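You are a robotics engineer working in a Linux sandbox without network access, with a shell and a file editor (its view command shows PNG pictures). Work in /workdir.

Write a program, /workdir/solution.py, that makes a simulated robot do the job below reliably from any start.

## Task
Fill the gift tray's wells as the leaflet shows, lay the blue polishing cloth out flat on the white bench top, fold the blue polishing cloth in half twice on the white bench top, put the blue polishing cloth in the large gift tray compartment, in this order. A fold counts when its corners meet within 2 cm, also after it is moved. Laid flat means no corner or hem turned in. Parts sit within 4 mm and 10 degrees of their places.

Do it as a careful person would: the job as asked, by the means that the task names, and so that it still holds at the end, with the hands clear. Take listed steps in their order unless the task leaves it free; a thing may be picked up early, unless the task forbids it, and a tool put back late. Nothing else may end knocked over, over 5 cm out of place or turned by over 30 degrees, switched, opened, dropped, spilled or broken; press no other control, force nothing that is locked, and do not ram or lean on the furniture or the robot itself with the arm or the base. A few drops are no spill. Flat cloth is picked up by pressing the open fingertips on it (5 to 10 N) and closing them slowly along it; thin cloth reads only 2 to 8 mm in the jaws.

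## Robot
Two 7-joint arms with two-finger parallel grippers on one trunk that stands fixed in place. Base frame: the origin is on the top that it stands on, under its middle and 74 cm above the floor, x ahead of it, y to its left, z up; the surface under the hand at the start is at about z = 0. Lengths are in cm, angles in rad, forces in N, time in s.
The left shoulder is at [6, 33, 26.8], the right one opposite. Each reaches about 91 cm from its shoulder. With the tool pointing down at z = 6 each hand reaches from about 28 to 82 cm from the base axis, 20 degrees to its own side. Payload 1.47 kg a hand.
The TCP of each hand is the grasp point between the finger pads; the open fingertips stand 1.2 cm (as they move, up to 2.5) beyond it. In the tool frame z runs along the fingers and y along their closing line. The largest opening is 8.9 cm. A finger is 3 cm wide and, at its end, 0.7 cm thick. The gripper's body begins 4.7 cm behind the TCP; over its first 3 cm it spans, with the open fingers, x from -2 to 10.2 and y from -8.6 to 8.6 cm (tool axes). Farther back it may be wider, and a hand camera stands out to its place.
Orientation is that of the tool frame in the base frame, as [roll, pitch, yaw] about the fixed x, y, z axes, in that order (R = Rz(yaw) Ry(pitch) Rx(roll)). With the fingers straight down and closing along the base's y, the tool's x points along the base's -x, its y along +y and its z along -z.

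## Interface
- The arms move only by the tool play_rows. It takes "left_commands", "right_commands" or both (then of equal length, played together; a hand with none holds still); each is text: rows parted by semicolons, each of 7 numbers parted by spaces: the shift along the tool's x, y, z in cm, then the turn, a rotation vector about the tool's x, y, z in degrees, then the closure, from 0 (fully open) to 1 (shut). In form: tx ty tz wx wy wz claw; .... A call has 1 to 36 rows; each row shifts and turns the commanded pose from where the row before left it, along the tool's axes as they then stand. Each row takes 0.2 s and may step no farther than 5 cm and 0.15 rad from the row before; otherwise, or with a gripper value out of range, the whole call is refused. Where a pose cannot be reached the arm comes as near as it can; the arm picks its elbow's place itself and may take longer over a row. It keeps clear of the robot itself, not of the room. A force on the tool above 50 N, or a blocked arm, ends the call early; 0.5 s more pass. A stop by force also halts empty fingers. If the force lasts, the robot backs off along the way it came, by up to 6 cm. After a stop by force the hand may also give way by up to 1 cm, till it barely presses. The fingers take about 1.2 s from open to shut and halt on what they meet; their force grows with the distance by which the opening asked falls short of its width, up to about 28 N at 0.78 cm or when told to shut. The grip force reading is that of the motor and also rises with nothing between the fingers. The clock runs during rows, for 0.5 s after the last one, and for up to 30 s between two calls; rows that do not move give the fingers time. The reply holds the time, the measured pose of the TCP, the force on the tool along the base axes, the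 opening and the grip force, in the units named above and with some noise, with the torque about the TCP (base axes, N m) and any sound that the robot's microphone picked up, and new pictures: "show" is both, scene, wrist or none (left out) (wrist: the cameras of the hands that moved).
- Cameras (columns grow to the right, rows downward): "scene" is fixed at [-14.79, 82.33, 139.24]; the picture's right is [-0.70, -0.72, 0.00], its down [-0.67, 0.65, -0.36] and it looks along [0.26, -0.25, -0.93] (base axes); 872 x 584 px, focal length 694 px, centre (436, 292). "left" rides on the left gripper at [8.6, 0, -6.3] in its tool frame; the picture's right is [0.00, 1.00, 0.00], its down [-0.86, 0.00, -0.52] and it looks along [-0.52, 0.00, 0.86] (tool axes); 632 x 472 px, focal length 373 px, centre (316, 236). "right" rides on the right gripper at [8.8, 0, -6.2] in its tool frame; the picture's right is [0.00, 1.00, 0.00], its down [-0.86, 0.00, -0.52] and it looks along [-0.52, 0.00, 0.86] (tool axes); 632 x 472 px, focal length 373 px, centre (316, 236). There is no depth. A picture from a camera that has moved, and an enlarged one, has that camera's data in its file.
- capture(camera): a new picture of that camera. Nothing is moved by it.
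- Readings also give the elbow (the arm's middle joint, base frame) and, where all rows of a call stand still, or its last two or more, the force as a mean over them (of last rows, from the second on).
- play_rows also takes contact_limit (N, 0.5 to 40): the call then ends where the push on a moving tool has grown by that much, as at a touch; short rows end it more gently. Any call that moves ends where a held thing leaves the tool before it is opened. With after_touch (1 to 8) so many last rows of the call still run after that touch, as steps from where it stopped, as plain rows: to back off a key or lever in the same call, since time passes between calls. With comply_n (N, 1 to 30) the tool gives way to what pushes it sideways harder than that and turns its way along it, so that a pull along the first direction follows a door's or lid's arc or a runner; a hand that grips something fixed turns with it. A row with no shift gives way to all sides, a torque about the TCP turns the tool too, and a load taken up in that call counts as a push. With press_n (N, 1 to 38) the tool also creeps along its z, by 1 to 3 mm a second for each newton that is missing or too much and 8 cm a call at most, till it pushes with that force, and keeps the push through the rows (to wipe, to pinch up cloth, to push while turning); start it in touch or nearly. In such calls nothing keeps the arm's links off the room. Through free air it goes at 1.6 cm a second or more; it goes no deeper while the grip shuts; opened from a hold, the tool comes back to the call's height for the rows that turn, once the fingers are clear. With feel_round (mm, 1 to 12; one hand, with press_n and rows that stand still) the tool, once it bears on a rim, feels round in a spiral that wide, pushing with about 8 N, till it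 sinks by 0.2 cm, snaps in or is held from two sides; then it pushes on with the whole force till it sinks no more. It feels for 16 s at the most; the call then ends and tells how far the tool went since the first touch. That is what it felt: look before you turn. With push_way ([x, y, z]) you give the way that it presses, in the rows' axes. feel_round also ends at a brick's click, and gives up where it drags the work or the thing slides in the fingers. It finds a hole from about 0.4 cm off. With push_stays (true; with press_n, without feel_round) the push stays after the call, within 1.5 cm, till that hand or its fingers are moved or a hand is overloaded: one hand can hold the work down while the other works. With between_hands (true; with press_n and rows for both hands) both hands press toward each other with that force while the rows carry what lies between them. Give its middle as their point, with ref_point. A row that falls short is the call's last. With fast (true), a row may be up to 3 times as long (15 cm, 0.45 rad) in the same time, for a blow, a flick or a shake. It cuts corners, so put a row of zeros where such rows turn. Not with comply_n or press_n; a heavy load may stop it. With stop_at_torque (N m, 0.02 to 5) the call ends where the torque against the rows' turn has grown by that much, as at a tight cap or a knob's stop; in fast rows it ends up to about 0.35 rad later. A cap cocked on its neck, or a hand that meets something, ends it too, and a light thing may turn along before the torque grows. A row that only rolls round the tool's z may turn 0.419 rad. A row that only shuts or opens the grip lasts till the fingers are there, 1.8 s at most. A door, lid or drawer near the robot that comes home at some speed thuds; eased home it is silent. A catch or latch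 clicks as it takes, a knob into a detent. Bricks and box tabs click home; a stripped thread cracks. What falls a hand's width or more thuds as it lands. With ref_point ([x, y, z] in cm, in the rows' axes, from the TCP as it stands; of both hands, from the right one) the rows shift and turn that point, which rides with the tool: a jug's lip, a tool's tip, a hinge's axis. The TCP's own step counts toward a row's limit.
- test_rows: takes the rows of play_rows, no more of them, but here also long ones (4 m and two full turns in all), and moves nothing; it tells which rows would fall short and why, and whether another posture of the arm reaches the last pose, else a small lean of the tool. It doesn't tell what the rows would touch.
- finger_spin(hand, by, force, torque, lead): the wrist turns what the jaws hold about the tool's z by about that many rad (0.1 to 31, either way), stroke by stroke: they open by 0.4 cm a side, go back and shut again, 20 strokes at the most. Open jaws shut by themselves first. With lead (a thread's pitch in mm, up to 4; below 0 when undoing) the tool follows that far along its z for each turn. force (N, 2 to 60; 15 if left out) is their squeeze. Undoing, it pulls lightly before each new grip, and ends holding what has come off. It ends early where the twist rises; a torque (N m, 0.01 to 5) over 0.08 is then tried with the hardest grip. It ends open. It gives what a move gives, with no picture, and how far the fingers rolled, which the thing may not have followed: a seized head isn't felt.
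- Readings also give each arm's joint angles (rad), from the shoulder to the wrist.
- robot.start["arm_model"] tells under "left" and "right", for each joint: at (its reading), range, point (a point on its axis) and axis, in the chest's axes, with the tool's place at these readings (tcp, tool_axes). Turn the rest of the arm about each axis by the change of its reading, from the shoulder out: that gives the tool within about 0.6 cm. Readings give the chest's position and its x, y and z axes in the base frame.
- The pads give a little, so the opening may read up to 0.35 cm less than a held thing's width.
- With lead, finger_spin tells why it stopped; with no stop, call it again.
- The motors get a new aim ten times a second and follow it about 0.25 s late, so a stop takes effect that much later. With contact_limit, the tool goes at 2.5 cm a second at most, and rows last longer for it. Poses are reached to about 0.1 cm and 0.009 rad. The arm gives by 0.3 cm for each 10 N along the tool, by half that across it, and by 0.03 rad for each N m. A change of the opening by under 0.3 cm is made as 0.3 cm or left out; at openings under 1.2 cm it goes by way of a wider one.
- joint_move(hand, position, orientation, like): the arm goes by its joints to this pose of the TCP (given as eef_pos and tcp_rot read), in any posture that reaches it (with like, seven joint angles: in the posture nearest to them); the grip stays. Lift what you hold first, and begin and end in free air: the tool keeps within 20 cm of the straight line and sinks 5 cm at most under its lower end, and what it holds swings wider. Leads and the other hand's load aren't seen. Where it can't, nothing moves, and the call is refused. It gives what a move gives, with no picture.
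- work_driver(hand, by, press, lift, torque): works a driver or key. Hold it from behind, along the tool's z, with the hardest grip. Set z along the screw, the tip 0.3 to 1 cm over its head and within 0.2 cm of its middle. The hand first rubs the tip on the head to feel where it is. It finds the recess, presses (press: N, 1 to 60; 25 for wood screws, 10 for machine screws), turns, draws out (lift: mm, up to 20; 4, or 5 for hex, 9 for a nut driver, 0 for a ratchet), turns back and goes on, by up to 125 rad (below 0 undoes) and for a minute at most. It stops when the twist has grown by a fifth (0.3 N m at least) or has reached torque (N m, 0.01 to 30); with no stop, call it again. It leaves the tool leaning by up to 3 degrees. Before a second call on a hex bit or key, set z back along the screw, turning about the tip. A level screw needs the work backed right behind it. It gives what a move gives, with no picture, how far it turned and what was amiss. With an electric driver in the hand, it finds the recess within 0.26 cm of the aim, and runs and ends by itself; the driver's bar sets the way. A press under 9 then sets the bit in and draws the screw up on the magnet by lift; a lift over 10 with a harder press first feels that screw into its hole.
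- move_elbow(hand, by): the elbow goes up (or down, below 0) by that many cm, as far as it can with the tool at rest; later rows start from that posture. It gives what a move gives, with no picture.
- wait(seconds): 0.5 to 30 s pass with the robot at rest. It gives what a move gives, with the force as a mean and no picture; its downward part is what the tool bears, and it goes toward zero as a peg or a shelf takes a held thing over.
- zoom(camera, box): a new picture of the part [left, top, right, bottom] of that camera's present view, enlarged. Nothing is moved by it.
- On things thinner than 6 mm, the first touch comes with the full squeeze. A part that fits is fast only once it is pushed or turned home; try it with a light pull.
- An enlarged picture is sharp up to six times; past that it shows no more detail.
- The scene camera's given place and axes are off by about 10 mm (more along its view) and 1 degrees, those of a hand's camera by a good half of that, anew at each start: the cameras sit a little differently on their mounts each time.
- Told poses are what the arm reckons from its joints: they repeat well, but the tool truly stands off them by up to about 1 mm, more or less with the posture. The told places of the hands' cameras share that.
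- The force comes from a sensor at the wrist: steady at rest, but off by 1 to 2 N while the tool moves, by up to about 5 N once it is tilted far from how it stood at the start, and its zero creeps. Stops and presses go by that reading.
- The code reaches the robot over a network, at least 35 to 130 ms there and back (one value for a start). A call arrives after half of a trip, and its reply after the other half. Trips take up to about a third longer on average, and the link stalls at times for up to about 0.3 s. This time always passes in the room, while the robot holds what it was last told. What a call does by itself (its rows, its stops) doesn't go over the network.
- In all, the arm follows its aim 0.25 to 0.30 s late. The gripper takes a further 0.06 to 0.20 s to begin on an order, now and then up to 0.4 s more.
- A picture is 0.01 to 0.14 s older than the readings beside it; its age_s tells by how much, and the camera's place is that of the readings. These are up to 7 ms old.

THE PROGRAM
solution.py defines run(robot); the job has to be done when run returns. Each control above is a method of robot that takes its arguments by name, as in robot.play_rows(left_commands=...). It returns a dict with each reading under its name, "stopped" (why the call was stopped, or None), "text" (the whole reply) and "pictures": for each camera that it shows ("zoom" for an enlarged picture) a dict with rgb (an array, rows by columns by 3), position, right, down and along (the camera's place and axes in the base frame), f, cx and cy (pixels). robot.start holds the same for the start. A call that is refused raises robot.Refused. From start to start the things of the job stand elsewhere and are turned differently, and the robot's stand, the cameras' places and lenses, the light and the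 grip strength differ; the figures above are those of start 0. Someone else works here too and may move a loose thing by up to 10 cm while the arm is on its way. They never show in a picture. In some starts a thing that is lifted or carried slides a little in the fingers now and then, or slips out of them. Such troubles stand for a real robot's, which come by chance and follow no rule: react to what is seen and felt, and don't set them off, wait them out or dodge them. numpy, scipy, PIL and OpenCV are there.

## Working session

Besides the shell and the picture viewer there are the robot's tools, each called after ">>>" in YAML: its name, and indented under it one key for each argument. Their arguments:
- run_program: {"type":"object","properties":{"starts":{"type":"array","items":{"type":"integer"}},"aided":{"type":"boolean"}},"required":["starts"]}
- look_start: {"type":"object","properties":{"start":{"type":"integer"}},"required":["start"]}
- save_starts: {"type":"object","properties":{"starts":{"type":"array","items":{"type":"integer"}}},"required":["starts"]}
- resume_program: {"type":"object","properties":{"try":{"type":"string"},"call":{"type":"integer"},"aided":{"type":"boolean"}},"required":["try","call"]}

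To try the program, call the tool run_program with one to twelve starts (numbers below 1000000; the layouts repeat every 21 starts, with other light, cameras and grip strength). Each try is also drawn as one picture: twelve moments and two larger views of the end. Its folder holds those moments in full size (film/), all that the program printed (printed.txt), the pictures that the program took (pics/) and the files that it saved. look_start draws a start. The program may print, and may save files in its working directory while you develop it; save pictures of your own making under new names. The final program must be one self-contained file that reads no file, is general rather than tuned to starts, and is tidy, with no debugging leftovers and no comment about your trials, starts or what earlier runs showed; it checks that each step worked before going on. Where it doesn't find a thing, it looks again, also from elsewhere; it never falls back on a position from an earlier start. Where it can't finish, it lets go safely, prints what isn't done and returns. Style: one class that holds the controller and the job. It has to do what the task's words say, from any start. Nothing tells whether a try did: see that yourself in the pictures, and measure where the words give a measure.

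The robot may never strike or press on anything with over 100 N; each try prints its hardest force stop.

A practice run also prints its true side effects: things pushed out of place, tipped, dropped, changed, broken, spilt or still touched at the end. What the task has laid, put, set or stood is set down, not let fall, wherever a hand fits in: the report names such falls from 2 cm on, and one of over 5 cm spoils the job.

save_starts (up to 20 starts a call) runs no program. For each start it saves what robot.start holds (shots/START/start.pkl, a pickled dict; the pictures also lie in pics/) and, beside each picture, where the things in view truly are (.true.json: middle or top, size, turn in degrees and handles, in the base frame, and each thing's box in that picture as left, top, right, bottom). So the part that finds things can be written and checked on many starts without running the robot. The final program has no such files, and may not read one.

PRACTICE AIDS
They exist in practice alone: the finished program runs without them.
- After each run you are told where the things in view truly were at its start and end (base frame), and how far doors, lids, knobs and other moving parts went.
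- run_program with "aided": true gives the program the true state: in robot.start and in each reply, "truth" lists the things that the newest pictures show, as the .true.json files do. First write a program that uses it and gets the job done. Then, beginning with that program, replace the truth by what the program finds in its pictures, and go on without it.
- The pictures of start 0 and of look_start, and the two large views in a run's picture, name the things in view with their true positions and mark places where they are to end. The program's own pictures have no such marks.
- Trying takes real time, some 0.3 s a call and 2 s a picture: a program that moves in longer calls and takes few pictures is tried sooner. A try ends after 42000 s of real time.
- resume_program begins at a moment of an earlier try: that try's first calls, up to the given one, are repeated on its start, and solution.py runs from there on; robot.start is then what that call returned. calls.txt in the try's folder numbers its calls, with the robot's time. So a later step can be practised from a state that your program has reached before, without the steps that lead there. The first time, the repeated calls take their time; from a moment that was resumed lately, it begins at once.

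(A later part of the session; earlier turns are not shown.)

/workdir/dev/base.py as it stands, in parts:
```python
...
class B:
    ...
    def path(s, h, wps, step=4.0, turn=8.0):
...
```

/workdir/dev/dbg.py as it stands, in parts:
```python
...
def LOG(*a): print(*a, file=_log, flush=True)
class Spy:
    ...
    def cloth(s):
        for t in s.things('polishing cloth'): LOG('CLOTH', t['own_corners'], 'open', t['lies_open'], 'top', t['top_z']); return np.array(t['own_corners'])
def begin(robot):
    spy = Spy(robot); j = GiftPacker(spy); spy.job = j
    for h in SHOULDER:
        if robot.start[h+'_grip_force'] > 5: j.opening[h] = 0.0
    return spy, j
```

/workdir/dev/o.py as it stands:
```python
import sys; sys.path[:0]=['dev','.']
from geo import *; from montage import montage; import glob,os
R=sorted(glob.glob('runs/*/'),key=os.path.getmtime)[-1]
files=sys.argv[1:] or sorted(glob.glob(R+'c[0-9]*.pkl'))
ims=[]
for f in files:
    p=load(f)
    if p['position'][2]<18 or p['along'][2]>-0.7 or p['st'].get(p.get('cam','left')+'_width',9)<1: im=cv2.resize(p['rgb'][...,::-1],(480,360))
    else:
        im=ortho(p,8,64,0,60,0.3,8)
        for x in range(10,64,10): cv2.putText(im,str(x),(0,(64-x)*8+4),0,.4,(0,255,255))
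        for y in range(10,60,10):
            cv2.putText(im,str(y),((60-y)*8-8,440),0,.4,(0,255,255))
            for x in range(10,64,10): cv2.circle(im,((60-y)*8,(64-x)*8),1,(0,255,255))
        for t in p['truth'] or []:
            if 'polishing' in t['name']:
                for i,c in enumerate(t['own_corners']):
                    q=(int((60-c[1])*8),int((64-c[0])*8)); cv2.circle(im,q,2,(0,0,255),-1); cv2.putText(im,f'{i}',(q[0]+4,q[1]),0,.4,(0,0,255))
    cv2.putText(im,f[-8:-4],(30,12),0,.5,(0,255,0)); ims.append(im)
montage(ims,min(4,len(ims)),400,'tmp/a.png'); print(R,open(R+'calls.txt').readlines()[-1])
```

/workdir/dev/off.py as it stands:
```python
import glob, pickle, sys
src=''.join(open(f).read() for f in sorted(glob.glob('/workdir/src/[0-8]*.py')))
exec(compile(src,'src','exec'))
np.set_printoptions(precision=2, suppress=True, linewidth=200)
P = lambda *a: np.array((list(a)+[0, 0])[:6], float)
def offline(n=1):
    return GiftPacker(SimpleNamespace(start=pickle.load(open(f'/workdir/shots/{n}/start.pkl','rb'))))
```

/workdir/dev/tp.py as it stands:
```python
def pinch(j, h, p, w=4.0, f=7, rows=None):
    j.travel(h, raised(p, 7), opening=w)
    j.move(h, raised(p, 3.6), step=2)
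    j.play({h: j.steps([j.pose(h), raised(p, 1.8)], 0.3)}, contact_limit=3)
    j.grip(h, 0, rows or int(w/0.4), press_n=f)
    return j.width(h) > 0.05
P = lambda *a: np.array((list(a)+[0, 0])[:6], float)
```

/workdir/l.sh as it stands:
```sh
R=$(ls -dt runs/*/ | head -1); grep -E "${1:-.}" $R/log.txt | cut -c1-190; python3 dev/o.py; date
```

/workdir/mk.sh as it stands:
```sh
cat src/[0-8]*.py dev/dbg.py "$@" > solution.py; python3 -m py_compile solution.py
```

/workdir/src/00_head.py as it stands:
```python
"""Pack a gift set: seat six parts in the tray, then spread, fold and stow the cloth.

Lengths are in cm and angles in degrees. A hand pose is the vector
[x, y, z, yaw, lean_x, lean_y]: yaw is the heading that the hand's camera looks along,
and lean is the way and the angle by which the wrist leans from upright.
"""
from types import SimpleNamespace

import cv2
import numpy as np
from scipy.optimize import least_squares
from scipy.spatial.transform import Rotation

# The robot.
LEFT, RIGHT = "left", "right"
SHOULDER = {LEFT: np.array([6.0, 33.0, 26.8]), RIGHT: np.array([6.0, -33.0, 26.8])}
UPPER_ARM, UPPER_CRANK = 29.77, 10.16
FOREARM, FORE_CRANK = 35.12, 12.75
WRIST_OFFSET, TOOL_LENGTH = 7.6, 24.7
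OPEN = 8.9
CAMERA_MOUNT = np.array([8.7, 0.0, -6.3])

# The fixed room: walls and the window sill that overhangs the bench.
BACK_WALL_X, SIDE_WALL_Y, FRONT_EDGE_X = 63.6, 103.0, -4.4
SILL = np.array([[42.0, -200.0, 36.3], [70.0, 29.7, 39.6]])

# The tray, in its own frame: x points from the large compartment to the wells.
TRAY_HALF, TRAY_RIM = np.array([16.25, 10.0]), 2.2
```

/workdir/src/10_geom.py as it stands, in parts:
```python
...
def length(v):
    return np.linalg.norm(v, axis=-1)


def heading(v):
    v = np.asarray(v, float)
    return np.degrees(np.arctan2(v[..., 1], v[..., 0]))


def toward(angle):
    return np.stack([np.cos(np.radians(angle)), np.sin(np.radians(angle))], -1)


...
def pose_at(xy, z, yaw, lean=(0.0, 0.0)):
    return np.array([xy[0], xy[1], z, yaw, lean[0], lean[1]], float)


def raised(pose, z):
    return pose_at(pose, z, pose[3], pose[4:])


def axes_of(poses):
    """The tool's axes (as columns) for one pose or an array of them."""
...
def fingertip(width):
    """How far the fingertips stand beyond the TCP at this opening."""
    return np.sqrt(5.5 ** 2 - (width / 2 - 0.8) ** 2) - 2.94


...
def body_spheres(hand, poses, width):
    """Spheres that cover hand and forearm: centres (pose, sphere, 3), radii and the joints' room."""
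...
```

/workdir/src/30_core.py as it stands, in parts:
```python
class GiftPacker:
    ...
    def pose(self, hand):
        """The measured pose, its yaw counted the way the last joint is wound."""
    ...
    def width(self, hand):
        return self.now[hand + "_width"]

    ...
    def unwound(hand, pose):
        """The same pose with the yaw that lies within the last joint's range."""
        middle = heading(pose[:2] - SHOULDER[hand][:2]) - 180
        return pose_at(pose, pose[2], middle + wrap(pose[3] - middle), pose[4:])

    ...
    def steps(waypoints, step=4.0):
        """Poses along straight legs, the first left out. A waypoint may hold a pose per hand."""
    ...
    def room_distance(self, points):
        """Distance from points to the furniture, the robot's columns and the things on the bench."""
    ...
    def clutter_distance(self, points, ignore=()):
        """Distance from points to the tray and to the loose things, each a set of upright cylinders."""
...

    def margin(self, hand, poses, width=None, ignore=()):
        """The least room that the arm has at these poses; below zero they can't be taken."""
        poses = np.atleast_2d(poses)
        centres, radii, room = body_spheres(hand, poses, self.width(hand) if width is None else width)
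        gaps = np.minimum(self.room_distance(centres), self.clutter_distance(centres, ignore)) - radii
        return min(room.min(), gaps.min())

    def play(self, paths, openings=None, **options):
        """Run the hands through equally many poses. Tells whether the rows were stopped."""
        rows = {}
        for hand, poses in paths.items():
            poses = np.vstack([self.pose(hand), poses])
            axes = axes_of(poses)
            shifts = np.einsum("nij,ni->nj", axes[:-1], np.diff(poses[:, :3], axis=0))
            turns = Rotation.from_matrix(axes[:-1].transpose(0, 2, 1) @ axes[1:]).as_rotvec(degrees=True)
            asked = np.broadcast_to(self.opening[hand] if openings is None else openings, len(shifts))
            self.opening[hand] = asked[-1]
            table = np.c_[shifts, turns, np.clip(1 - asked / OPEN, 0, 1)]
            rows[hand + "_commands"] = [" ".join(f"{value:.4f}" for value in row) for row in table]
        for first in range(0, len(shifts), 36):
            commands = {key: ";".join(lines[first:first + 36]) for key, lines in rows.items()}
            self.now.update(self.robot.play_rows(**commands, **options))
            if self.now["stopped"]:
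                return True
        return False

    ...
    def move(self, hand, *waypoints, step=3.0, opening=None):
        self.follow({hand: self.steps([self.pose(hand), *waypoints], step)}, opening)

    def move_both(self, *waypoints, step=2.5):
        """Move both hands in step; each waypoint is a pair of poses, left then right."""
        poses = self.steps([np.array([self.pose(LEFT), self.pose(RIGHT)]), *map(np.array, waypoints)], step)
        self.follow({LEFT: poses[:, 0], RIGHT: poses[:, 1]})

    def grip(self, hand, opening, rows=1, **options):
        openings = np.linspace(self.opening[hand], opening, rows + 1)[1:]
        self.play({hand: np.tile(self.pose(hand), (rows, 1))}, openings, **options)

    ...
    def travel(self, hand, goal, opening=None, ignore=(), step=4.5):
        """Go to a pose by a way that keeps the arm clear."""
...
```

View /workdir/runs/017_start1/film.png

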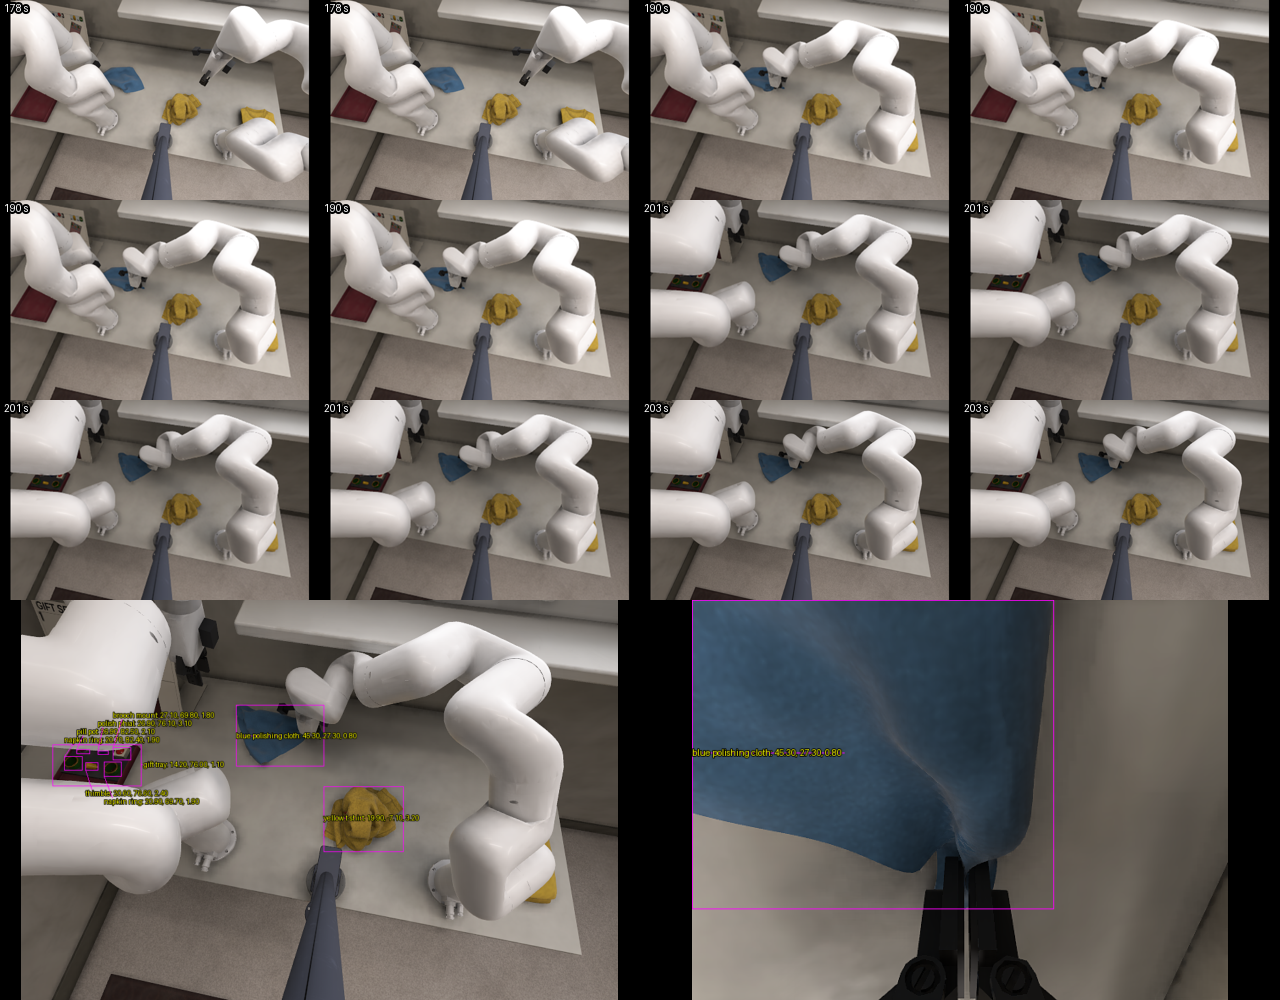

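```bash
cd /workdir && python3 - <<'EOF'
s=open('src/30_core.py').read()
old=s[s.index('    def margin('):s.index('    def play(')]
new='''    def margin(self, hand, poses, width=None, ignore=(), other=None):
        """The least room that the arm has at these poses; below zero they can't be taken.

        The other arm stands where it is, unless its poses are given.
        """
        centres, radii, room = body_spheres(hand, np.atleast_2d(poses), self.width(hand) if width is None else width)
        gaps = np.minimum(self.room_distance(centres), self.clutter_distance(centres, ignore)) - radii
        partner = OTHER[hand]
        other = np.atleast_2d(self.pose(partner) if other is None else other)
        others = body_spheres(partner, other, self.width(partner))[0]
        apart = length(centres[:, :, None] - others[:, None]) - radii[:, None] - radii
        return min(room.min(), gaps.min(), apart.min())

    def margin_of_both(self, waypoints):
        poses = self.steps(np.array(waypoints), 1.5)
        return min(self.margin(LEFT, poses[:, 0], other=poses[:, 1]), self.margin(RIGHT, poses[:, 1], other=poses[:, 0]))

'''
s=s.replace(old,new)
open('src/30_core.py','w').write(s)
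s=open('src/00_head.py').read()
s=s.replace('SHOULDER = {','OTHER = {LEFT: RIGHT, RIGHT: LEFT}\nSHOULDER = {',1)
open('src/00_head.py','w').write(s)
EOF
cat > tmp/t.py <<'EOF'
import sys; sys.path[:0]=['dev']
from off import *
j=offline(); j.leaflet=np.array([41.5,65,0]); j.clutter['shirt']=[(20,-8,11,11)]
far={LEFT:P(10,80,30,-90),RIGHT:P(28,-25,26,-120)}
for h,yaw,z in ((RIGHT,25,2.5),(RIGHT,25,8),(RIGHT,-155,2.5),(LEFT,-65,2.5),(LEFT,-65,10),(LEFT,-65,31)):
    print(h,yaw,z); ys=range(56,-1,-4); print('    ',*[f'{y:4d}' for y in ys])
    for x in range(58,14,-3):
        print(f'{x:4d}',*[f"{j.margin(h,P(x,y,z,yaw),1,other=far[OTHER[h]]):4.1f}" for y in ys])
EOF
python3 tmp/t.py
```

```text
right 25 2.5
       56   52   48   44   40   36   32   28   24   20   16   12    8    4    0
  58 -31.5 -28.0 -24.7 -21.3 -18.0 -14.8 -11.6 -8.6 -5.6 -2.7 -2.4 -3.3 -3.8 -4.5 -5.1
  55 -30.0 -26.5 -23.1 -19.7 -16.3 -13.0 -9.8 -6.6 -3.6 -0.6 -2.5 -3.7 -4.5 -5.1 -5.6
  52 -28.6 -25.0 -21.6 -18.1 -14.7 -11.3 -8.0 -4.8 -1.6 -1.8 -3.1 -3.7 -3.8 -3.6 -3.4
  49 -27.2 -23.7 -20.1 -16.6 -13.1 -9.7 -6.3 -3.0  0.0 -1.3 -1.8 -1.8 -1.6 -1.4 -1.5
  46 -26.0 -22.3 -18.7 -15.2 -11.6 -8.2 -4.7 -1.3  0.7 -0.0 -0.5 -0.9 -1.1 -1.2 -1.2
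  43 -24.8 -21.1 -17.5 -13.8 -10.2 -6.7 -3.2  0.3  0.7  0.2 -0.0 -0.2 -0.1 -0.0  0.2
  40 -23.7 -19.9 -16.2 -12.6 -8.9 -5.3 -1.8  1.8  1.7  1.4  1.4  1.4  1.6  1.4 -0.4
  37 -22.6 -18.9 -15.1 -11.4 -7.7 -4.0 -0.4  3.2  3.3  3.2  3.2  3.4  2.0 -1.0 -3.2
  34 -21.7 -17.9 -14.1 -10.3 -6.6 -2.9  0.8  4.5  5.2  5.2  5.1  4.1  0.5 -3.0 -4.5
  31 -20.8 -17.0 -13.2 -9.4 -5.6 -1.8  2.0  5.7  6.3  5.9  5.6  3.3 -0.6 -4.4 -4.5
  28 -20.1 -16.2 -12.3 -8.5 -4.6 -0.8  3.0  4.7  5.7  6.5  6.2  3.0 -1.0 -4.5 -4.5
  25 -19.4 -15.5 -11.6 -7.7 -3.8  0.0  2.8  3.7  4.6  4.8  5.4  3.3 -0.6 -4.5 -4.7
  22 -18.8 -14.9 -11.0 -7.0 -3.1 -1.2  0.1  2.6  2.9  3.1  3.8  3.4 -0.5 -3.1 -6.1
  19 -18.3 -14.4 -10.4 -6.5 -3.2 -4.1 -2.4  0.8  1.2  1.5  2.2  2.9 -0.8 -3.4 -6.1
  16 -18.0 -14.0 -10.0 -6.0 -5.4 -7.1 -4.2 -1.3 -0.5 -0.2  0.5  1.2 -0.5 -3.0 -6.1
right 25 8
       56   52   48   44   40   36   32   28   24   20   16   12    8    4    0
  58 -31.7 -28.2 -24.9 -21.5 -18.2 -15.0 -11.9 -8.8 -5.8 -3.6 -5.2 -6.8 -5.8 -5.4 -5.7
  55 -30.2 -26.7 -23.3 -19.9 -16.5 -13.3 -10.0 -6.9 -3.8 -3.8 -5.9 -5.7 -5.4 -5.7 -6.0
  52 -28.8 -25.2 -21.8 -18.3 -14.9 -11.6 -8.3 -5.1 -3.2 -4.0 -4.8 -5.3 -5.7 -6.0 -6.2
  49 -27.4 -23.9 -20.3 -16.8 -13.3 -9.9 -6.6 -3.3 -3.4 -4.5 -5.2 -5.6 -5.9 -5.7 -5.2
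  46 -26.2 -22.5 -18.9 -15.4 -11.9 -8.4 -5.0 -2.5 -4.1 -4.8 -4.5 -4.1 -3.7 -3.3 -2.7
  43 -25.0 -21.3 -17.7 -14.1 -10.5 -6.9 -3.5 -2.4 -2.7 -2.5 -2.1 -1.8 -1.5 -1.4 -1.3
  40 -23.9 -20.2 -16.5 -12.8 -9.2 -5.6 -2.0 -1.3 -1.2 -1.0 -0.9 -0.7 -0.4 -0.1  0.3
  37 -22.8 -19.1 -15.3 -11.6 -8.0 -4.3 -0.7  0.3  0.5  0.7  0.9  1.2  1.6  1.0  1.0
  34 -21.9 -18.1 -14.3 -10.6 -6.8 -3.1  0.6  2.4  2.6  2.9  3.2  3.5  1.0  1.0  1.0
  31 -21.0 -17.2 -13.4 -9.6 -5.8 -2.1  1.7  4.8  5.0  5.3  5.5  3.3  1.0  1.0  0.4
  28 -20.3 -16.4 -12.6 -8.7 -4.9 -1.1  2.7  5.0  5.8  6.1  6.2  3.0  1.0  0.2 -1.7
  25 -19.6 -15.7 -11.8 -8.0 -4.1 -0.2  2.8  4.1  4.2  4.6  5.4  3.3  1.0 -0.6 -3.6
  22 -19.0 -15.1 -11.2 -7.3 -3.4 -1.2  0.1  2.4  2.6  3.1  4.0  4.0  0.9 -1.6 -4.6
  19 -18.6 -14.6 -10.7 -6.7 -3.2 -4.1 -2.4  0.8  1.0  1.7  2.3  3.2  0.6 -1.9 -4.5
  16 -18.2 -14.2 -10.2 -6.3 -5.4 -7.1 -4.2 -1.3 -0.6  0.1  0.6  1.7 -0.1 -1.3 -3.8
right -155 2.5
       56   52   48   44   40   36   32   28   24   20   16   12    8    4    0
  58 -31.5 -28.0 -24.7 -21.3 -18.0 -14.8 -11.6 -8.6 -5.6 -4.6 -4.6 -4.6 -4.6 -4.6 -5.1
  55 -30.0 -26.5 -23.1 -19.7 -16.3 -13.0 -9.8 -6.6 -3.6 -1.6 -2.5 -3.7 -4.5 -5.1 -5.6
  52 -28.6 -25.0 -21.6 -18.1 -14.7 -11.3 -8.0 -4.8 -1.6 -1.8 -3.1 -3.7 -3.8 -3.6 -3.4
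  49 -27.2 -23.7 -20.1 -16.6 -13.1 -9.7 -6.3 -3.0  0.0 -1.3 -1.8 -1.8 -1.6 -1.4 -1.5
  46 -26.0 -22.3 -18.7 -15.2 -11.6 -8.2 -4.7 -1.3  0.7 -0.0 -0.5 -0.9 -1.1 -1.2 -1.2
  43 -24.8 -21.1 -17.5 -13.8 -10.2 -6.7 -3.2  0.3  0.7  0.2 -0.0 -0.2 -0.1 -0.0  0.2
  40 -23.7 -19.9 -16.2 -12.6 -8.9 -5.3 -1.8  1.8  1.7  1.4  1.4  1.4  1.6  1.9  2.2
  37 -22.6 -18.9 -15.1 -11.4 -7.7 -4.0 -0.4  3.2  3.3  3.2  3.2  3.4  3.6  3.9  3.4
  34 -21.7 -17.9 -14.1 -10.3 -6.6 -2.9  0.8  4.5  5.2  5.2  5.3  5.5  5.5  3.0  1.1
  31 -20.8 -17.0 -13.2 -9.4 -5.6 -1.8  2.0  5.7  6.6  7.3  7.4  6.7  3.5  0.6 -1.5
  28 -20.1 -16.2 -12.3 -8.5 -4.6 -0.8  3.0  4.7  5.7  6.5  7.0  5.2  1.7 -1.5 -2.3
  25 -19.4 -15.5 -11.6 -7.7 -3.8  0.0  2.8  3.7  4.6  4.8  5.4  4.1  0.3 -1.6 -4.7
  22 -18.8 -14.9 -11.0 -7.0 -3.1  0.8  1.7  2.7  2.9  3.1  3.8  3.4 -0.5 -2.9 -6.1
  19 -18.3 -14.4 -10.4 -6.5 -2.5 -0.2  0.7  1.3  1.2  1.5  2.2  2.9 -0.8 -3.4 -6.1
  16 -18.0 -14.0 -10.0 -6.0 -2.8 -2.1 -1.8 -1.3 -0.5 -0.2  0.5  1.2 -0.5 -3.0 -6.1
left -65 2.5
       56   52   48   44   40   36   32   28   24   20   16   12    8    4    0
  58 -15.4 -13.1 -10.0 -10.0 -6.5 -2.5 -0.7 -3.5 -6.4 -6.5 -6.4 -6.1 -5.9 -5.5 -5.1
  55 -13.4 -11.8 -9.1 -7.4 -6.5 -2.5 -0.4 -3.0 -4.1 -4.3 -4.6 -4.9 -5.2 -5.4 -5.6
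  52 -11.0 -10.7 -9.1 -5.1 -4.7 -2.5  0.9 -1.0 -1.7 -1.9 -2.2 -2.5 -2.8 -3.1 -3.4
  49 -8.3 -8.1 -7.4 -5.1 -2.0 -2.0  1.6  1.2 -0.8 -1.4 -1.7 -1.8 -1.8 -1.7 -1.5
  46 -5.7 -5.7 -5.3 -3.8 -1.1  0.7  2.7  2.9  1.2  0.4 -0.1 -0.5 -0.9 -1.1 -1.2
  43 -3.0 -3.0 -3.0 -2.7  0.2  3.3  4.6  4.4  3.5  2.7  2.1  1.5  1.0  0.6  0.2
  40 -0.3 -0.3 -0.3  0.0  1.4  4.8  4.8  4.9  5.0  5.2  4.5  3.8  3.2  2.6  2.2
  37  2.4  2.4  2.4  2.4  3.4  4.4  4.4  4.4  4.6  4.8  5.0  4.2  3.2  2.4  1.6
  34  5.0  4.8  4.5  4.3  4.2  4.2  4.2  4.2  4.3  4.4  4.6  3.6  2.6  1.5 -0.9
  31  4.8  4.4  4.2  4.2  4.2  3.6  3.4  3.9  4.2  4.2  4.2  3.0  2.0 -0.5 -2.0
  28  4.5  4.2  4.2  3.0  1.5  0.6  0.4  1.0  2.2  4.0  3.5  2.3  1.3 -1.5 -4.2
  25  4.3  4.2  2.6  0.4 -1.3 -2.4 -2.6 -1.9 -0.6  1.4  2.6  1.4  0.4 -1.8 -5.7
  22  4.2  3.2  0.3 -2.2 -4.1 -5.3 -5.6 -4.8 -3.2 -1.0  1.7  0.5 -0.5 -2.1 -6.1
  19  4.2  1.4 -1.7 -4.6 -6.8 -8.2 -8.5 -7.7 -5.8 -3.2 -0.2 -0.6 -1.5 -2.2 -5.3
  16  3.5 -0.1 -3.6 -6.7 -9.4 -11.1 -11.5 -10.4 -8.1 -5.2 -1.9 -1.9 -2.6 -3.2 -3.7
left -65 10
       56   52   48   44   40   36   32   28   24   20   16   12    8    4    0
  58 -12.6 -11.4 -9.1 -6.6 -6.5 -2.5 -2.4 -3.7 -3.7 -5.3 -5.3 -5.5 -5.6 -5.8 -6.1
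  55 -10.3 -9.9 -8.4 -5.1 -4.0 -2.5 -2.4 -3.7 -3.7 -5.1 -5.1 -5.2 -5.4 -5.5 -5.8
  52 -7.6 -7.6 -7.3 -5.1 -1.3 -1.3 -2.4 -3.7 -3.7 -4.5 -5.0 -5.0 -5.2 -5.3 -5.5
  49 -4.9 -4.9 -4.6 -3.4 -0.9  0.7 -2.3 -3.6 -3.6 -3.7 -3.7 -3.7 -3.8 -4.4 -5.0
  46 -2.3 -2.3 -2.3 -1.9  0.6  1.1 -2.2 -3.5 -3.5 -3.5 -3.5 -3.5 -3.5 -3.5 -3.5
  43  0.4  0.4  0.4  0.6  1.9  1.7 -1.3 -2.1 -2.1 -2.1 -2.2 -2.3 -2.4 -2.6 -3.0
  40  3.1  3.1  3.1  3.1  4.1  2.3 -0.8 -1.5 -1.5 -1.5 -1.5 -1.5 -1.5 -1.5 -1.5
  37  5.8  5.8  5.8  5.8  6.6  3.6  1.3  0.8  0.8  0.8  0.8  0.8  0.8  0.8  0.8
  34  8.4  8.4  8.4  7.1  5.9  5.4  3.9  3.6  3.6  3.6  3.6  3.6  2.6  1.8  1.1
  31 10.0  8.4  6.2  5.3  5.2  5.2  5.1  5.2  5.3  5.4  4.2  3.0  2.0  1.2 -0.4
  28  8.8  6.1  5.3  4.7  3.4  2.6  2.4  2.9  4.0  4.9  3.5  2.3  1.3  0.4 -1.7
  25  6.8  5.3  4.4  2.4  0.8 -0.1 -0.1  0.2  1.6  3.3  2.6  1.4  0.4 -0.6 -3.3
  22  5.4  5.0  2.4  0.0 -1.4 -2.3 -2.4 -1.9 -0.7  1.2  1.7  0.5 -0.5 -1.2 -3.6
  19  5.3  3.3  0.4 -1.7 -3.3 -4.2 -4.4 -3.9 -2.6 -0.6  0.5 -0.6 -1.5 -2.2 -3.6
  16  5.2  2.0 -0.9 -3.3 -4.9 -5.6 -5.7 -5.3 -4.2 -2.2 -0.9 -1.9 -2.6 -3.2 -3.6
left -65 31
       56   52   48   44   40   36   32   28   24   20   16   12    8    4    0
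  58 -0.2 -0.2 -0.2 -0.2 -0.2 -0.2 -1.7 -2.1 -2.1 -3.8 -3.8 -3.8 -3.8 -3.8 -3.8
  55  1.6  1.6  1.6  1.7  2.8  1.5 -1.7 -2.1 -2.1 -3.8 -3.8 -3.8 -3.8 -3.8 -3.8
  52  2.9  2.9  2.9  2.9  4.3  1.5 -1.7 -2.1 -2.1 -3.8 -3.8 -3.8 -3.8 -3.8 -3.8
  49  5.1  5.1  5.1  5.2  5.3  1.5 -1.7 -2.1 -2.1 -3.8 -3.8 -3.8 -3.8 -3.8 -3.8
  46  7.6  7.6  7.6  7.7  5.3  1.5 -1.7 -2.1 -2.1 -3.1 -3.1 -3.1 -3.1 -3.1 -3.1
  43 10.2 10.2 10.2  9.2  5.3  1.5 -1.6 -2.1 -2.1 -2.1 -2.1 -2.1 -2.1 -2.1 -2.1
  40 12.8 12.8 12.8  9.7  6.0  2.6 -0.5 -2.1 -2.1 -2.1 -2.1 -2.1 -2.1 -2.1 -2.1
  37 14.0 14.0 14.0 10.8  7.3  3.7  0.6 -0.5 -0.5 -0.5 -0.5 -0.5 -0.5 -0.5 -0.5
  34 14.0 14.0 14.0 12.0  8.5  5.3  2.8  2.1  2.1  2.1  2.1  2.1  2.1  1.8  1.1
  31 14.0 13.6 14.0 13.4 10.1  7.4  5.5  5.0  5.0  5.0  4.2  3.0  2.0  1.2  0.4
  28 12.2 11.7 12.5 11.6 10.1  9.3  8.3  7.9  6.6  4.9  3.5  2.3  1.3  0.4 -0.3
  25 10.2  9.7 10.7  9.0  8.0  7.7  7.5  6.3  5.9  4.1  2.6  1.4  0.4 -0.4 -1.0
  22  8.0  7.5  8.5  7.8  5.8  4.7  4.7  5.0  5.0  3.2  1.7  0.5 -0.5 -1.2 -1.8
  19  5.8  4.9  5.8  5.4  3.4  3.4  3.2  3.4  4.1  2.0  0.5 -0.6 -1.5 -2.2 -2.7
  16  3.6  2.2  2.6  3.4  2.2  1.2  1.0  1.8  2.6  0.5 -0.9 -1.9 -2.6 -3.2 -3.6
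```

```bash
cd /workdir && cat >> dev/tp.py <<'EOF'
def both(j, *W, step=2.5):
    m = j.margin_of_both([[j.pose(LEFT), j.pose(RIGHT)], *W]); LOG('margin', round(m, 1))
    if m < -0.2: raise RuntimeError('margin')
    j.move_both(*W, step=step)
def pair(x, y, z, d, a=-20, yl=-100, yr=-100, ll=0, lr=0):
    c = np.array([x, y]); n = toward(a+90)*d/2
    return [P(*(c+n), z, yl, *(ll*toward(a))), P(*(c-n), z, yr, *(lr*toward(a)))]
EOF
cat > dev/e14.py <<'EOF'
def run(robot):
    s, j = begin(robot)
    d = 28.1
    both(j, pair(24.5, 31, 26, d), pair(41, 24.8, 7, d, lr=-10), pair(45, 23.4, 3.4, d, ll=-10))
    j.grip(LEFT, 3.5); j.move(LEFT, P(47, 37, 8, -100, -10, 0)); j.travel(LEFT, P(34, 38, 32, -90, 0, -10)); s.capture(camera=LEFT); C = s.cloth()
    a = heading(C[1,:2]-C[0,:2])+42
    ok = pinch(j, LEFT, P(*(C[0,:2]+2.7*toward(a)), 0, a-90), 3.6); s.capture(camera=LEFT); s.cloth()
    if not ok: return
    d = length(j.pose(LEFT)[:2]-j.pose(RIGHT)[:2]); LOG(d); d = 20.5
    both(j, [P(31, 28, 6, -100), P(37, 11, 6, -100)], [P(31, 36, 16, -100), P(30, 16, 16, -100)], pair(23, 33, 31, d))
    s.capture(camera=RIGHT); s.capture(camera='scene'); s.cloth()
    both(j, pair(31, 30, 22, d, lr=-10), pair(42, 26, 7, d, lr=-20, ll=-10), pair(45.5, 24.8, 3.4, d, lr=-20, ll=-10)); s.capture(camera=RIGHT); s.capture(camera=LEFT); s.cloth()
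    j.grip(LEFT, 3.5); j.grip(RIGHT, 3.5); both(j, pair(43, 25.7, 7, d, lr=-20, ll=-10), pair(35, 28, 10, d))
    j.travel(RIGHT, P(28, -15, 26, -120))
    j.travel(LEFT, P(34, 40, 36, -90, 0, -10)); s.capture(camera=LEFT); s.capture(camera='scene'); s.cloth()
EOF
sh mk.sh dev/tp.py dev/e14.py; sed -n 108,118p runs/016_start1/calls.txt
```

```text
108 180.6 s play_rows
109 181.9 s play_rows
110 182.9 s play_rows
111 184.7 s play_rows
112 189.5 s play_rows
113 189.6 s capture
114 192.2 s play_rows
115 192.3 s capture
116 192.4 s capture
117 192.5 s capture
118 196.0 s play_rows
```

>>> resume_program:
  try: "016_start1"
  call: 114
  aided: true

```text
start 1: the program ran to its end; ended at 228 s after 23 calls; force stops 0; side effects: none; picture: runs/018_start1/film.png
truly, at the start (base frame, cm): gift tray middle [14.2, 76.0, 1.1], turned -89.0 degrees; napkin ring middle [31.1, 48.4, 1.4], turned -72.0 degrees; thimble middle [28.2, 27.5, 1.4], turned -91.0 degrees; napkin ring middle [27.9, 58.0, 1.4], turned -84.0 degrees; pill pot middle [35.2, 41.5, 1.6], turned -100.0 degrees; polish phial middle [37.7, 49.7, 2.6], turned -80.0 degrees; brooch mount middle [17.9, 93.6, 1.3], turned -98.0 degrees; blue polishing cloth middle [19.5, 44.7, 1.6], its own corners [[13.6, 49.4, 0.1], [9.6, 43.4, 1.0], [29.2, 41.0, 0.1], [22.7, 53.4, 0.1]], 26% lying open; white bench top top [29.6, 19.2, 0.0], turned -90.0 degrees; large gift tray compartment top [8.0, 75.9, 0.4], turned -89.0 degrees; yellow t-shirt middle [19.9, -7.1, 3.2], its own corners (two of the hem, then the upper outer ends) [[12.0, -7.5, 0.1], [19.2, -6.7, 0.1], [24.8, -16.9, 0.1], [14.4, 0.6, 0.1]], the middle of its top edge [28.3, -9.3, 0.5], 20% lying open
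truly, at the end (base frame, cm): gift tray middle [14.2, 76.0, 1.1], turned -89.0 degrees; napkin ring middle [20.7, 82.4, 1.9], turned -41.0 degrees; thimble middle [20.6, 76.6, 2.4], turned -59.0 degrees; napkin ring middle [20.9, 69.7, 1.9], turned -52.0 degrees; brooch mount middle [27.1, 69.8, 1.8], turned 91.0 degrees; blue polishing cloth middle [41.0, 29.4, 0.6], its own corners [[45.5, 37.6, 0.3], [39.2, 13.6, 0.1], [25.8, 20.2, 0.1], [35.7, 47.1, 0.1]], 64% lying open; white bench top top [29.6, 19.2, 0.0], turned -90.0 degrees; yellow t-shirt middle [19.9, -7.1, 3.2], its own corners (two of the hem, then the upper outer ends) [[12.0, -7.5, 0.1], [19.2, -6.7, 0.1], [24.8, -16.9, 0.1], [14.4, 0.6, 0.1]], the middle of its top edge [28.3, -9.3, 0.5], 20% lying open; folded yellow t-shirt middle [16.7, -49.5, 3.1], turned -89.0 degrees; folded yellow t-shirt middle [16.6, -50.3, 1.0], turned -91.0 degrees
```

```bash
cd /workdir && sh l.sh
```

```text
margin 1.0
#1 [14s t=196] both>move_both l [  49.8   36.6    3.2 -100.    -9.3    3.6] z=3.24 F=[-0.3  0.2  1.2] w=0.29 g=9.3 q3,7=0.5,1.4
#1 [14s t=196] both>move_both r [  40.2   10.2    3.4 -100.1    0.2   -0.1] z=3.35 F=[ 0.2 -0.3  0.4] w=0.2 g=28.1 q3,7=0.2,-0.4
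#2 [18s t=198] grip l [  49.8   36.6    3.2 -100.    -9.3    3.6] z=3.23 F=[0.2 0.1 0.1] w=3.48 g=0.0 q3,7=0.5,1.4
#3 [21s t=199] move l [ 47.   37.    8.  -99.9  -9.9  -0.1] z=7.96 F=[0.9 0.3 0.3] w=3.48 g=0.1 q3,7=0.6,1.3
#4 [26s t=201] travel l [ 34.   37.9  32.  -90.3  -0.5 -10.1] z=32.03 F=[0.5 0.  0.2] w=3.48 g=0.0 q3,7=0.4,1.2
#5 cap left 
CLOTH [[29.3, 27.4, 0.1], [38.3, 7.7, 0.1], [32.2, 32.1, 0.1], [45.2, 35.2, 2.1]] open 0.42 top 3.6
#6 [33s t=203] pinch>travel l [  31.6   26.4    7.  -113.4    0.7   -0.2] z=7.03 F=[ 0.1 -0.5  0.6] w=3.48 g=0.0 q3,7=0.7,1.1
#7 [37s t=204] pinch>move l [  31.8   26.3    3.6 -113.4   -0.2    0.3] z=3.58 F=[0.2 0.2 0. ] w=3.48 g=0.1 q3,7=0.8,1.1
#8 [45s t=205] pinch l [  31.8   26.3    2.7 -113.3   -0.2   -0.3] z=2.68 F=[0.5 0.4 1.4] w=3.48 g=0.2 q3,7=0.8,1.1
#9 [65s t=210] pinch>grip l [  31.9   26.3    2.7 -113.    -0.4   -0. ] z=2.66 F=[1.1 0.3 2.3] w=0.16 g=28.4 q3,7=0.8,1.1
#10 cap left 
CLOTH [[30.3, 27.2, 0.0], [38.3, 7.7, 0.1], [31.3, 32.5, 0.1], [44.5, 35.6, 2.1]] open 0.39 top 3.5
18.14909364128137
margin 1.5
#11 [78s t=214] both>move_both l [  26.4   42.6   30.8 -100.5    0.4    0.2] z=30.83 F=[-1.5 -3.3  0.6] w=0.16 g=27.7 q3,7=0.1,0.8
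#11 [78s t=214] both>move_both r [  19.5   23.4   31.2 -100.1    0.    -0. ] z=31.16 F=[ 1.3  3.4 -0.2] w=0.2 g=27.9 q3,7=0.4,0.0
#12 cap right 
#13 cap scene 
CLOTH [[25.9, 46.1, 25.0], [18.4, 21.3, 26.3], [19.2, 25.8, 4.2], [28.6, 49.2, 6.0]] open 0.11 top 29.5
margin 1.8
#14 [95s t=218] both>move_both l [  49.2   34.5    3.3 -100.    -9.5    3.3] z=3.34 F=[-1.4 -2.8  1.1] w=0.16 g=27.9 q3,7=0.4,1.4
#14 [95s t=218] both>move_both r [ 42.   15.4   3.4 -99.7 -18.8   6.7] z=3.43 F=[1.  3.1 0.2] w=0.2 g=27.9 q3,7=0.1,0.1
#15 cap right 
#16 cap left 
CLOTH [[46.7, 37.5, 0.1], [41.5, 12.3, 0.2], [26.3, 20.3, 0.1], [35.7, 47.1, 0.1]] open 0.62 top 2.5
#17 [102s t=220] grip l [ 49.3  34.7   3.3 -99.9  -9.5   3.3] z=3.33 F=[-0.1 -0.1 -0.1] w=3.44 g=0.1 q3,7=0.4,1.4
#18 [105s t=221] grip r [ 42.1  15.2   3.4 -99.7 -18.8   6.8] z=3.38 F=[0.8 0.2 2.1] w=3.48 g=0.0 q3,7=0.1,0.1
margin 2.8
#19 [107s t=223] both>move_both l [ 38.4  37.6  10.  -99.8  -0.2  -0.1] z=10.01 F=[ 0.1 -0.4  0.3] w=3.44 g=0.1 q3,7=0.5,1.1
#19 [107s t=223] both>move_both r [  31.5   18.4   10.  -100.1   -0.2   -0.1] z=10.03 F=[ 0.2 -0.4  0. ] w=3.48 g=0.0 q3,7=0.4,-0.1
#20 [109s t=226] travel r [  28.1  -15.    25.9 -120.    -0.1    0. ] z=25.94 F=[ 0.3 -0.1  0. ] w=3.48 g=0.0 q3,7=0.1,-0.4
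#21 [110s t=228] travel l [ 34.   40.   36.  -90.   -0.1 -10. ] z=36.01 F=[ 0.3 -0.2 -0.1] w=3.44 g=0.1 q3,7=0.4,1.2
#22 cap left 
#23 cap scene 
CLOTH [[45.5, 37.6, 0.3], [39.2, 13.6, 0.1], [25.8, 20.2, 0.1], [35.7, 47.1, 0.1]] open 0.64 top 2.6
runs/018_start1/ 137 228.4 s capture

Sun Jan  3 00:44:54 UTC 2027
```

View /workdir/tmp/a.png

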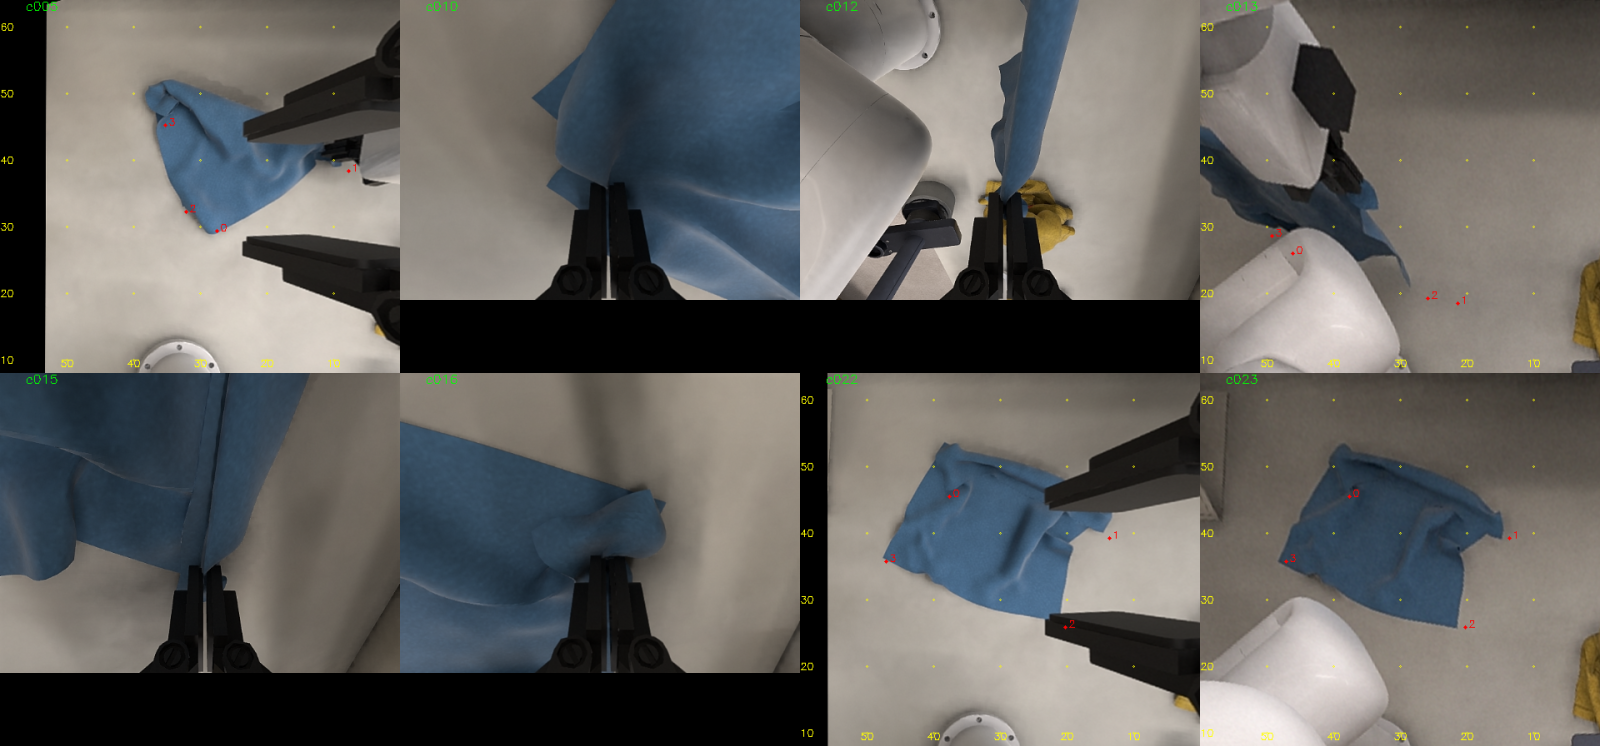

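```bash
cd /workdir && cat > tmp/t.py <<'EOF'
import sys; sys.path[:0]=['dev']
from off import *
j=offline(); j.leaflet=np.array([41.5,65,0]); j.clutter['shirt']=[(20,-8,11,11)]; j.now['left_width']=j.now['right_width']=0.3
a=-22; c0=np.array([34.4,28.5]); d=21
for name,yl,yr in (('near edge held, cams near-inside',45,-45),('near edge held, cams far-outside',-135,135),('far edge, cams near-outside',-45,45),('cams +y',-90,-90),('cams outside',-90,90),('cams near',0,0)):
  print(name)
  for u,z in ((-19,27),(-16,27),(-13,27),(12,27),(15,27),(18,27),(10,22),(-11,2.6),(-14,2.6),(-17,2.6),(11,2.6),(14,2.6),(17,2.6)):
    c=c0+u*toward(a); n=toward(a+90)*d/2
    best=[]
    for ll in range(-70,71,10):
      for lr in range(-70,71,10):
        L=j.unwound(LEFT,P(*(c+n),z,a+yl,*(ll*toward(a)))); R=j.unwound(RIGHT,P(*(c-n),z,a+yr,*(lr*toward(a))))
        m=(j.margin(LEFT,L,other=R),j.margin(RIGHT,R,other=L))
        best.append((min(m[0],1.5)+min(m[1],1.5)-0.003*(abs(ll)+abs(lr)),ll,lr,np.round(m,1)))
    print('  ',u,z,max(best,key=lambda b:b[0])[1:])
EOF
python3 tmp/t.py
```

```text
near edge held, cams near-inside
   -19 27 (-10, 20, array([1.7, 0.6]))
   -16 27 (-10, 20, array([2.1, 2.7]))
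   -13 27 (-20, 10, array([2.9, 2. ]))
   12 27 (-20, -50, array([-0.9,  2.4]))
   15 27 (-30, -70, array([-1.3,  1.6]))
   18 27 (-30, -70, array([-2.4,  0.9]))
   10 22 (-10, -30, array([0.4, 2.5]))
   -11 2.6 (20, 0, array([2.7, 1.8]))
   -14 2.6 (-70, 30, array([1.6, 2.7]))
   -17 2.6 (-70, 50, array([1.9, 2. ]))
   11 2.6 (0, -10, array([2.3, 1.9]))
   14 2.6 (0, -20, array([1.8, 1.5]))
   17 2.6 (-10, -30, array([0.7, 1.5]))
near edge held, cams far-outside
   -19 27 (0, 20, array([7.7, 0.6]))
   -16 27 (0, 20, array([9.4, 3.4]))
   -13 27 (0, 10, array([8.7, 3. ]))
   12 27 (-50, -60, array([1.2, 1.7]))
   15 27 (-50, -70, array([0.1, 0.7]))
   18 27 (-50, -70, array([-1. , -1.3]))
   10 22 (-30, -30, array([2. , 2.5]))
   -11 2.6 (0, 0, array([2.4, 1.9]))
   -14 2.6 (10, 10, array([3.6, 1.8]))
   -17 2.6 (10, 20, array([1.5, 1.8]))
   11 2.6 (0, -10, array([3.8, 1.9]))
   14 2.6 (0, -20, array([1.8, 1.5]))
   17 2.6 (-10, -30, array([0.3, 1.5]))
far edge, cams near-outside
   -19 27 (0, 30, array([6.3, 0.9]))
   -16 27 (0, 20, array([7.8, 3.2]))
   -13 27 (0, 10, array([8.7, 3. ]))
   12 27 (-40, -40, array([1.6, 2. ]))
   15 27 (-50, -60, array([1.6, 2.3]))
   18 27 (-50, -70, array([0.7, 1.3]))
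   10 22 (-20, -20, array([1.9, 1.6]))
   -11 2.6 (0, 0, array([2.4, 1.9]))
   -14 2.6 (10, 10, array([3.6, 1.8]))
   -17 2.6 (10, 20, array([1.5, 1.8]))
   11 2.6 (10, -10, array([-0.3,  1.9]))
   14 2.6 (0, -20, array([0.4, 1.5]))
   17 2.6 (-10, -30, array([1.1, 1.5]))
cams +y
   -19 27 (0, 30, array([7.2, 0.7]))
   -16 27 (0, 20, array([7., 3.]))
   -13 27 (0, 10, array([6.9, 3. ]))
   12 27 (-40, -50, array([1.6, 2.6]))
   15 27 (-50, -70, array([1.1, 1.6]))
   18 27 (-50, -70, array([0. , 0.8]))
   10 22 (-20, -30, array([1.9, 2.4]))
   -11 2.6 (0, 0, array([2.4, 1.9]))
   -14 2.6 (10, 10, array([3.6, 1.8]))
   -17 2.6 (10, 20, array([1.5, 1.8]))
   11 2.6 (10, -10, array([-0.4,  1.9]))
   14 2.6 (0, -20, array([0.3, 1.5]))
   17 2.6 (-10, -30, array([1.1, 1.5]))
cams outside
   -19 27 (0, 10, array([ 6.9, -0.2]))
   -16 27 (0, 0, array([ 5.5, -0.6]))
   -13 27 (0, 0, array([ 7. , -0.1]))
   12 27 (-40, -20, array([ 1.6, -2.3]))
   15 27 (-50, -30, array([ 1.1, -3.4]))
   18 27 (-50, -40, array([ 0. , -4.5]))
   10 22 (-20, -10, array([ 1.9, -0.9]))
   -11 2.6 (0, -10, array([2.4, 0.3]))
   -14 2.6 (10, 0, array([3.6, 0.1]))
   -17 2.6 (10, 0, array([ 1.5, -1.3]))
   11 2.6 (10, 0, array([-0.4,  0.8]))
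   14 2.6 (0, 10, array([ 0.3, -0.3]))
   17 2.6 (-10, 0, array([ 1.1, -1. ]))
cams near
   -19 27 (0, 20, array([6.5, 0.6]))
   -16 27 (0, 20, array([8. , 3.4]))
   -13 27 (0, 10, array([7.7, 2.4]))
   12 27 (-50, -40, array([1.4, 1.8]))
   15 27 (-50, -60, array([0.3, 2.4]))
   18 27 (-50, -70, array([-0.7,  1.3]))
   10 22 (-30, -20, array([2.4, 1.9]))
   -11 2.6 (0, 20, array([2.4, 2.4]))
   -14 2.6 (10, 40, array([3.6, 2.8]))
   -17 2.6 (10, 50, array([1.5, 1.7]))
   11 2.6 (0, -10, array([2.7, 1.9]))
   14 2.6 (0, -20, array([1.8, 1.5]))
   17 2.6 (-10, -30, array([1.8, 1.5]))
```

```bash
cd /workdir && cat >> dev/tp.py <<'EOF'
A0 = -22.0; C0 = np.array([34.4, 28.5])
def by_tip(xy, z, yaw, lean=(0, 0)):
    p = pose_at(xy, z, yaw, lean); p[:3] -= fingertip(0.2)*axes_of(p)[:, 2]; return p
def lane(u, z, d, yaws, ll=0, lr=0, v=0, a=A0, c0=C0):
    c = c0+u*toward(a)+v*toward(a+90); n = toward(a+90)*d/2
    return [by_tip(c+n, z, a+yaws[0], ll*toward(a)), by_tip(c-n, z, a+yaws[1], lr*toward(a))]
def pinch2(j, spots, w=3.0, f=6, rows=8):
    # spots: hand -> (corner xy, inward heading, yaw)
    at = {h: P(*(np.array(c[:2])+(1.1+w/2)*toward(a)), 3.4, yaw) for h, (c, a, yaw) in spots.items()}
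    for h, p in at.items():
        j.travel(h, raised(p, 5), opening=w); j.move(h, p, step=1.5)
    j.play({h: j.steps([raised(p, 3.4), raised(p, 1.9)], 0.3) for h, p in at.items()}, contact_limit=3)
    j.play({h: np.linspace(j.pose(h), j.pose(h)+P(*(w/2*toward(spots[h][1])), 0, 0), rows+1)[1:] for h in at}, np.linspace(w, 0, rows+1)[1:], press_n=f)
    return all(j.width(h) > 0.05 for h in at)
def look(s, j):
    j.travel(RIGHT, P(28, -15, 26, -120))
    j.travel(LEFT, P(34, 42, 36, -90, 0, -18), opening=8.9); s.capture(camera=LEFT); return s.cloth()
EOF
cat > dev/e15.py <<'EOF'
def run(robot):
    s, j = begin(robot); C = s.cloth()
    a = heading(C[3,:2]-C[2,:2])-90
    ok = pinch2(j, {LEFT: (C[3], a-50, a-140), RIGHT: (C[2], -8+45, -8-45)}); s.capture(camera=LEFT); s.capture(camera=RIGHT); s.cloth()
    if not ok: return
    Y = (-135, -45); d = 19.8
    both(j, lane(-3, 6, d, Y), lane(3, 20, d, Y, -20, -20), lane(13, 25, d, Y, -45, -45)); s.capture(camera=RIGHT); s.cloth()
    both(j, lane(13, 23, d, Y, -45, -45), lane(8, 21, d, Y, -30, -30), lane(-5, 10, d, Y), lane(-14, 1.5, d, Y, 10, 10), lane(-15, 0.5, d, Y, 10, 10)); s.capture(camera=RIGHT); s.capture(camera=LEFT); s.cloth()
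    j.play({h: np.tile(j.pose(h), (4, 1)) for h in SHOULDER}, np.linspace(0, 3, 5)[1:]); s.capture(camera=RIGHT); s.capture(camera=LEFT)
    both(j, lane(-14, 6, d, Y, 10, 10), lane(-8, 12, d, Y))
    look(s, j)
EOF
sh mk.sh dev/tp.py dev/e15.py
```

```text
(no output)
```

>>> resume_program:
  try: "018_start1"
  call: 136
  aided: true

```text
start 1: the program ran to its end; ended at 240 s after 8 calls; force stops 0; side effects: polishing cloth is still touched; picture: runs/019_start1/film.png
truly, at the start (base frame, cm): gift tray middle [14.2, 76.0, 1.1], turned -89.0 degrees; napkin ring middle [31.1, 48.4, 1.4], turned -72.0 degrees; thimble middle [28.2, 27.5, 1.4], turned -91.0 degrees; napkin ring middle [27.9, 58.0, 1.4], turned -84.0 degrees; pill pot middle [35.2, 41.5, 1.6], turned -100.0 degrees; polish phial middle [37.7, 49.7, 2.6], turned -80.0 degrees; brooch mount middle [17.9, 93.6, 1.3], turned -98.0 degrees; blue polishing cloth middle [19.5, 44.7, 1.6], its own corners [[13.6, 49.4, 0.1], [9.6, 43.4, 1.0], [29.2, 41.0, 0.1], [22.7, 53.4, 0.1]], 26% lying open; white bench top top [29.6, 19.2, 0.0], turned -90.0 degrees; large gift tray compartment top [8.0, 75.9, 0.4], turned -89.0 degrees; yellow t-shirt middle [19.9, -7.1, 3.2], its own corners (two of the hem, then the upper outer ends) [[12.0, -7.5, 0.1], [19.2, -6.7, 0.1], [24.8, -16.9, 0.1], [14.4, 0.6, 0.1]], the middle of its top edge [28.3, -9.3, 0.5], 20% lying open
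truly, at the end (base frame, cm): gift tray middle [14.2, 76.0, 1.1], turned -89.0 degrees; blue polishing cloth middle [41.1, 29.4, 0.6], its own corners [[45.6, 37.7, 0.2], [39.3, 13.5, 0.1], [28.4, 22.4, 0.0], [36.8, 44.8, 0.0]], 60% lying open; white bench top top [29.6, 19.2, 0.0], turned -90.0 degrees; large gift tray compartment top [8.0, 75.9, 0.4], turned -89.0 degrees; yellow t-shirt middle [19.9, -7.1, 3.2], its own corners (two of the hem, then the upper outer ends) [[12.0, -7.5, 0.1], [19.2, -6.7, 0.1], [24.8, -16.9, 0.1], [14.4, 0.6, 0.1]], the middle of its top edge [28.3, -9.3, 0.5], 20% lying open; leaflet middle [52.2, 75.8, 13.3], turned -93.0 degrees
```

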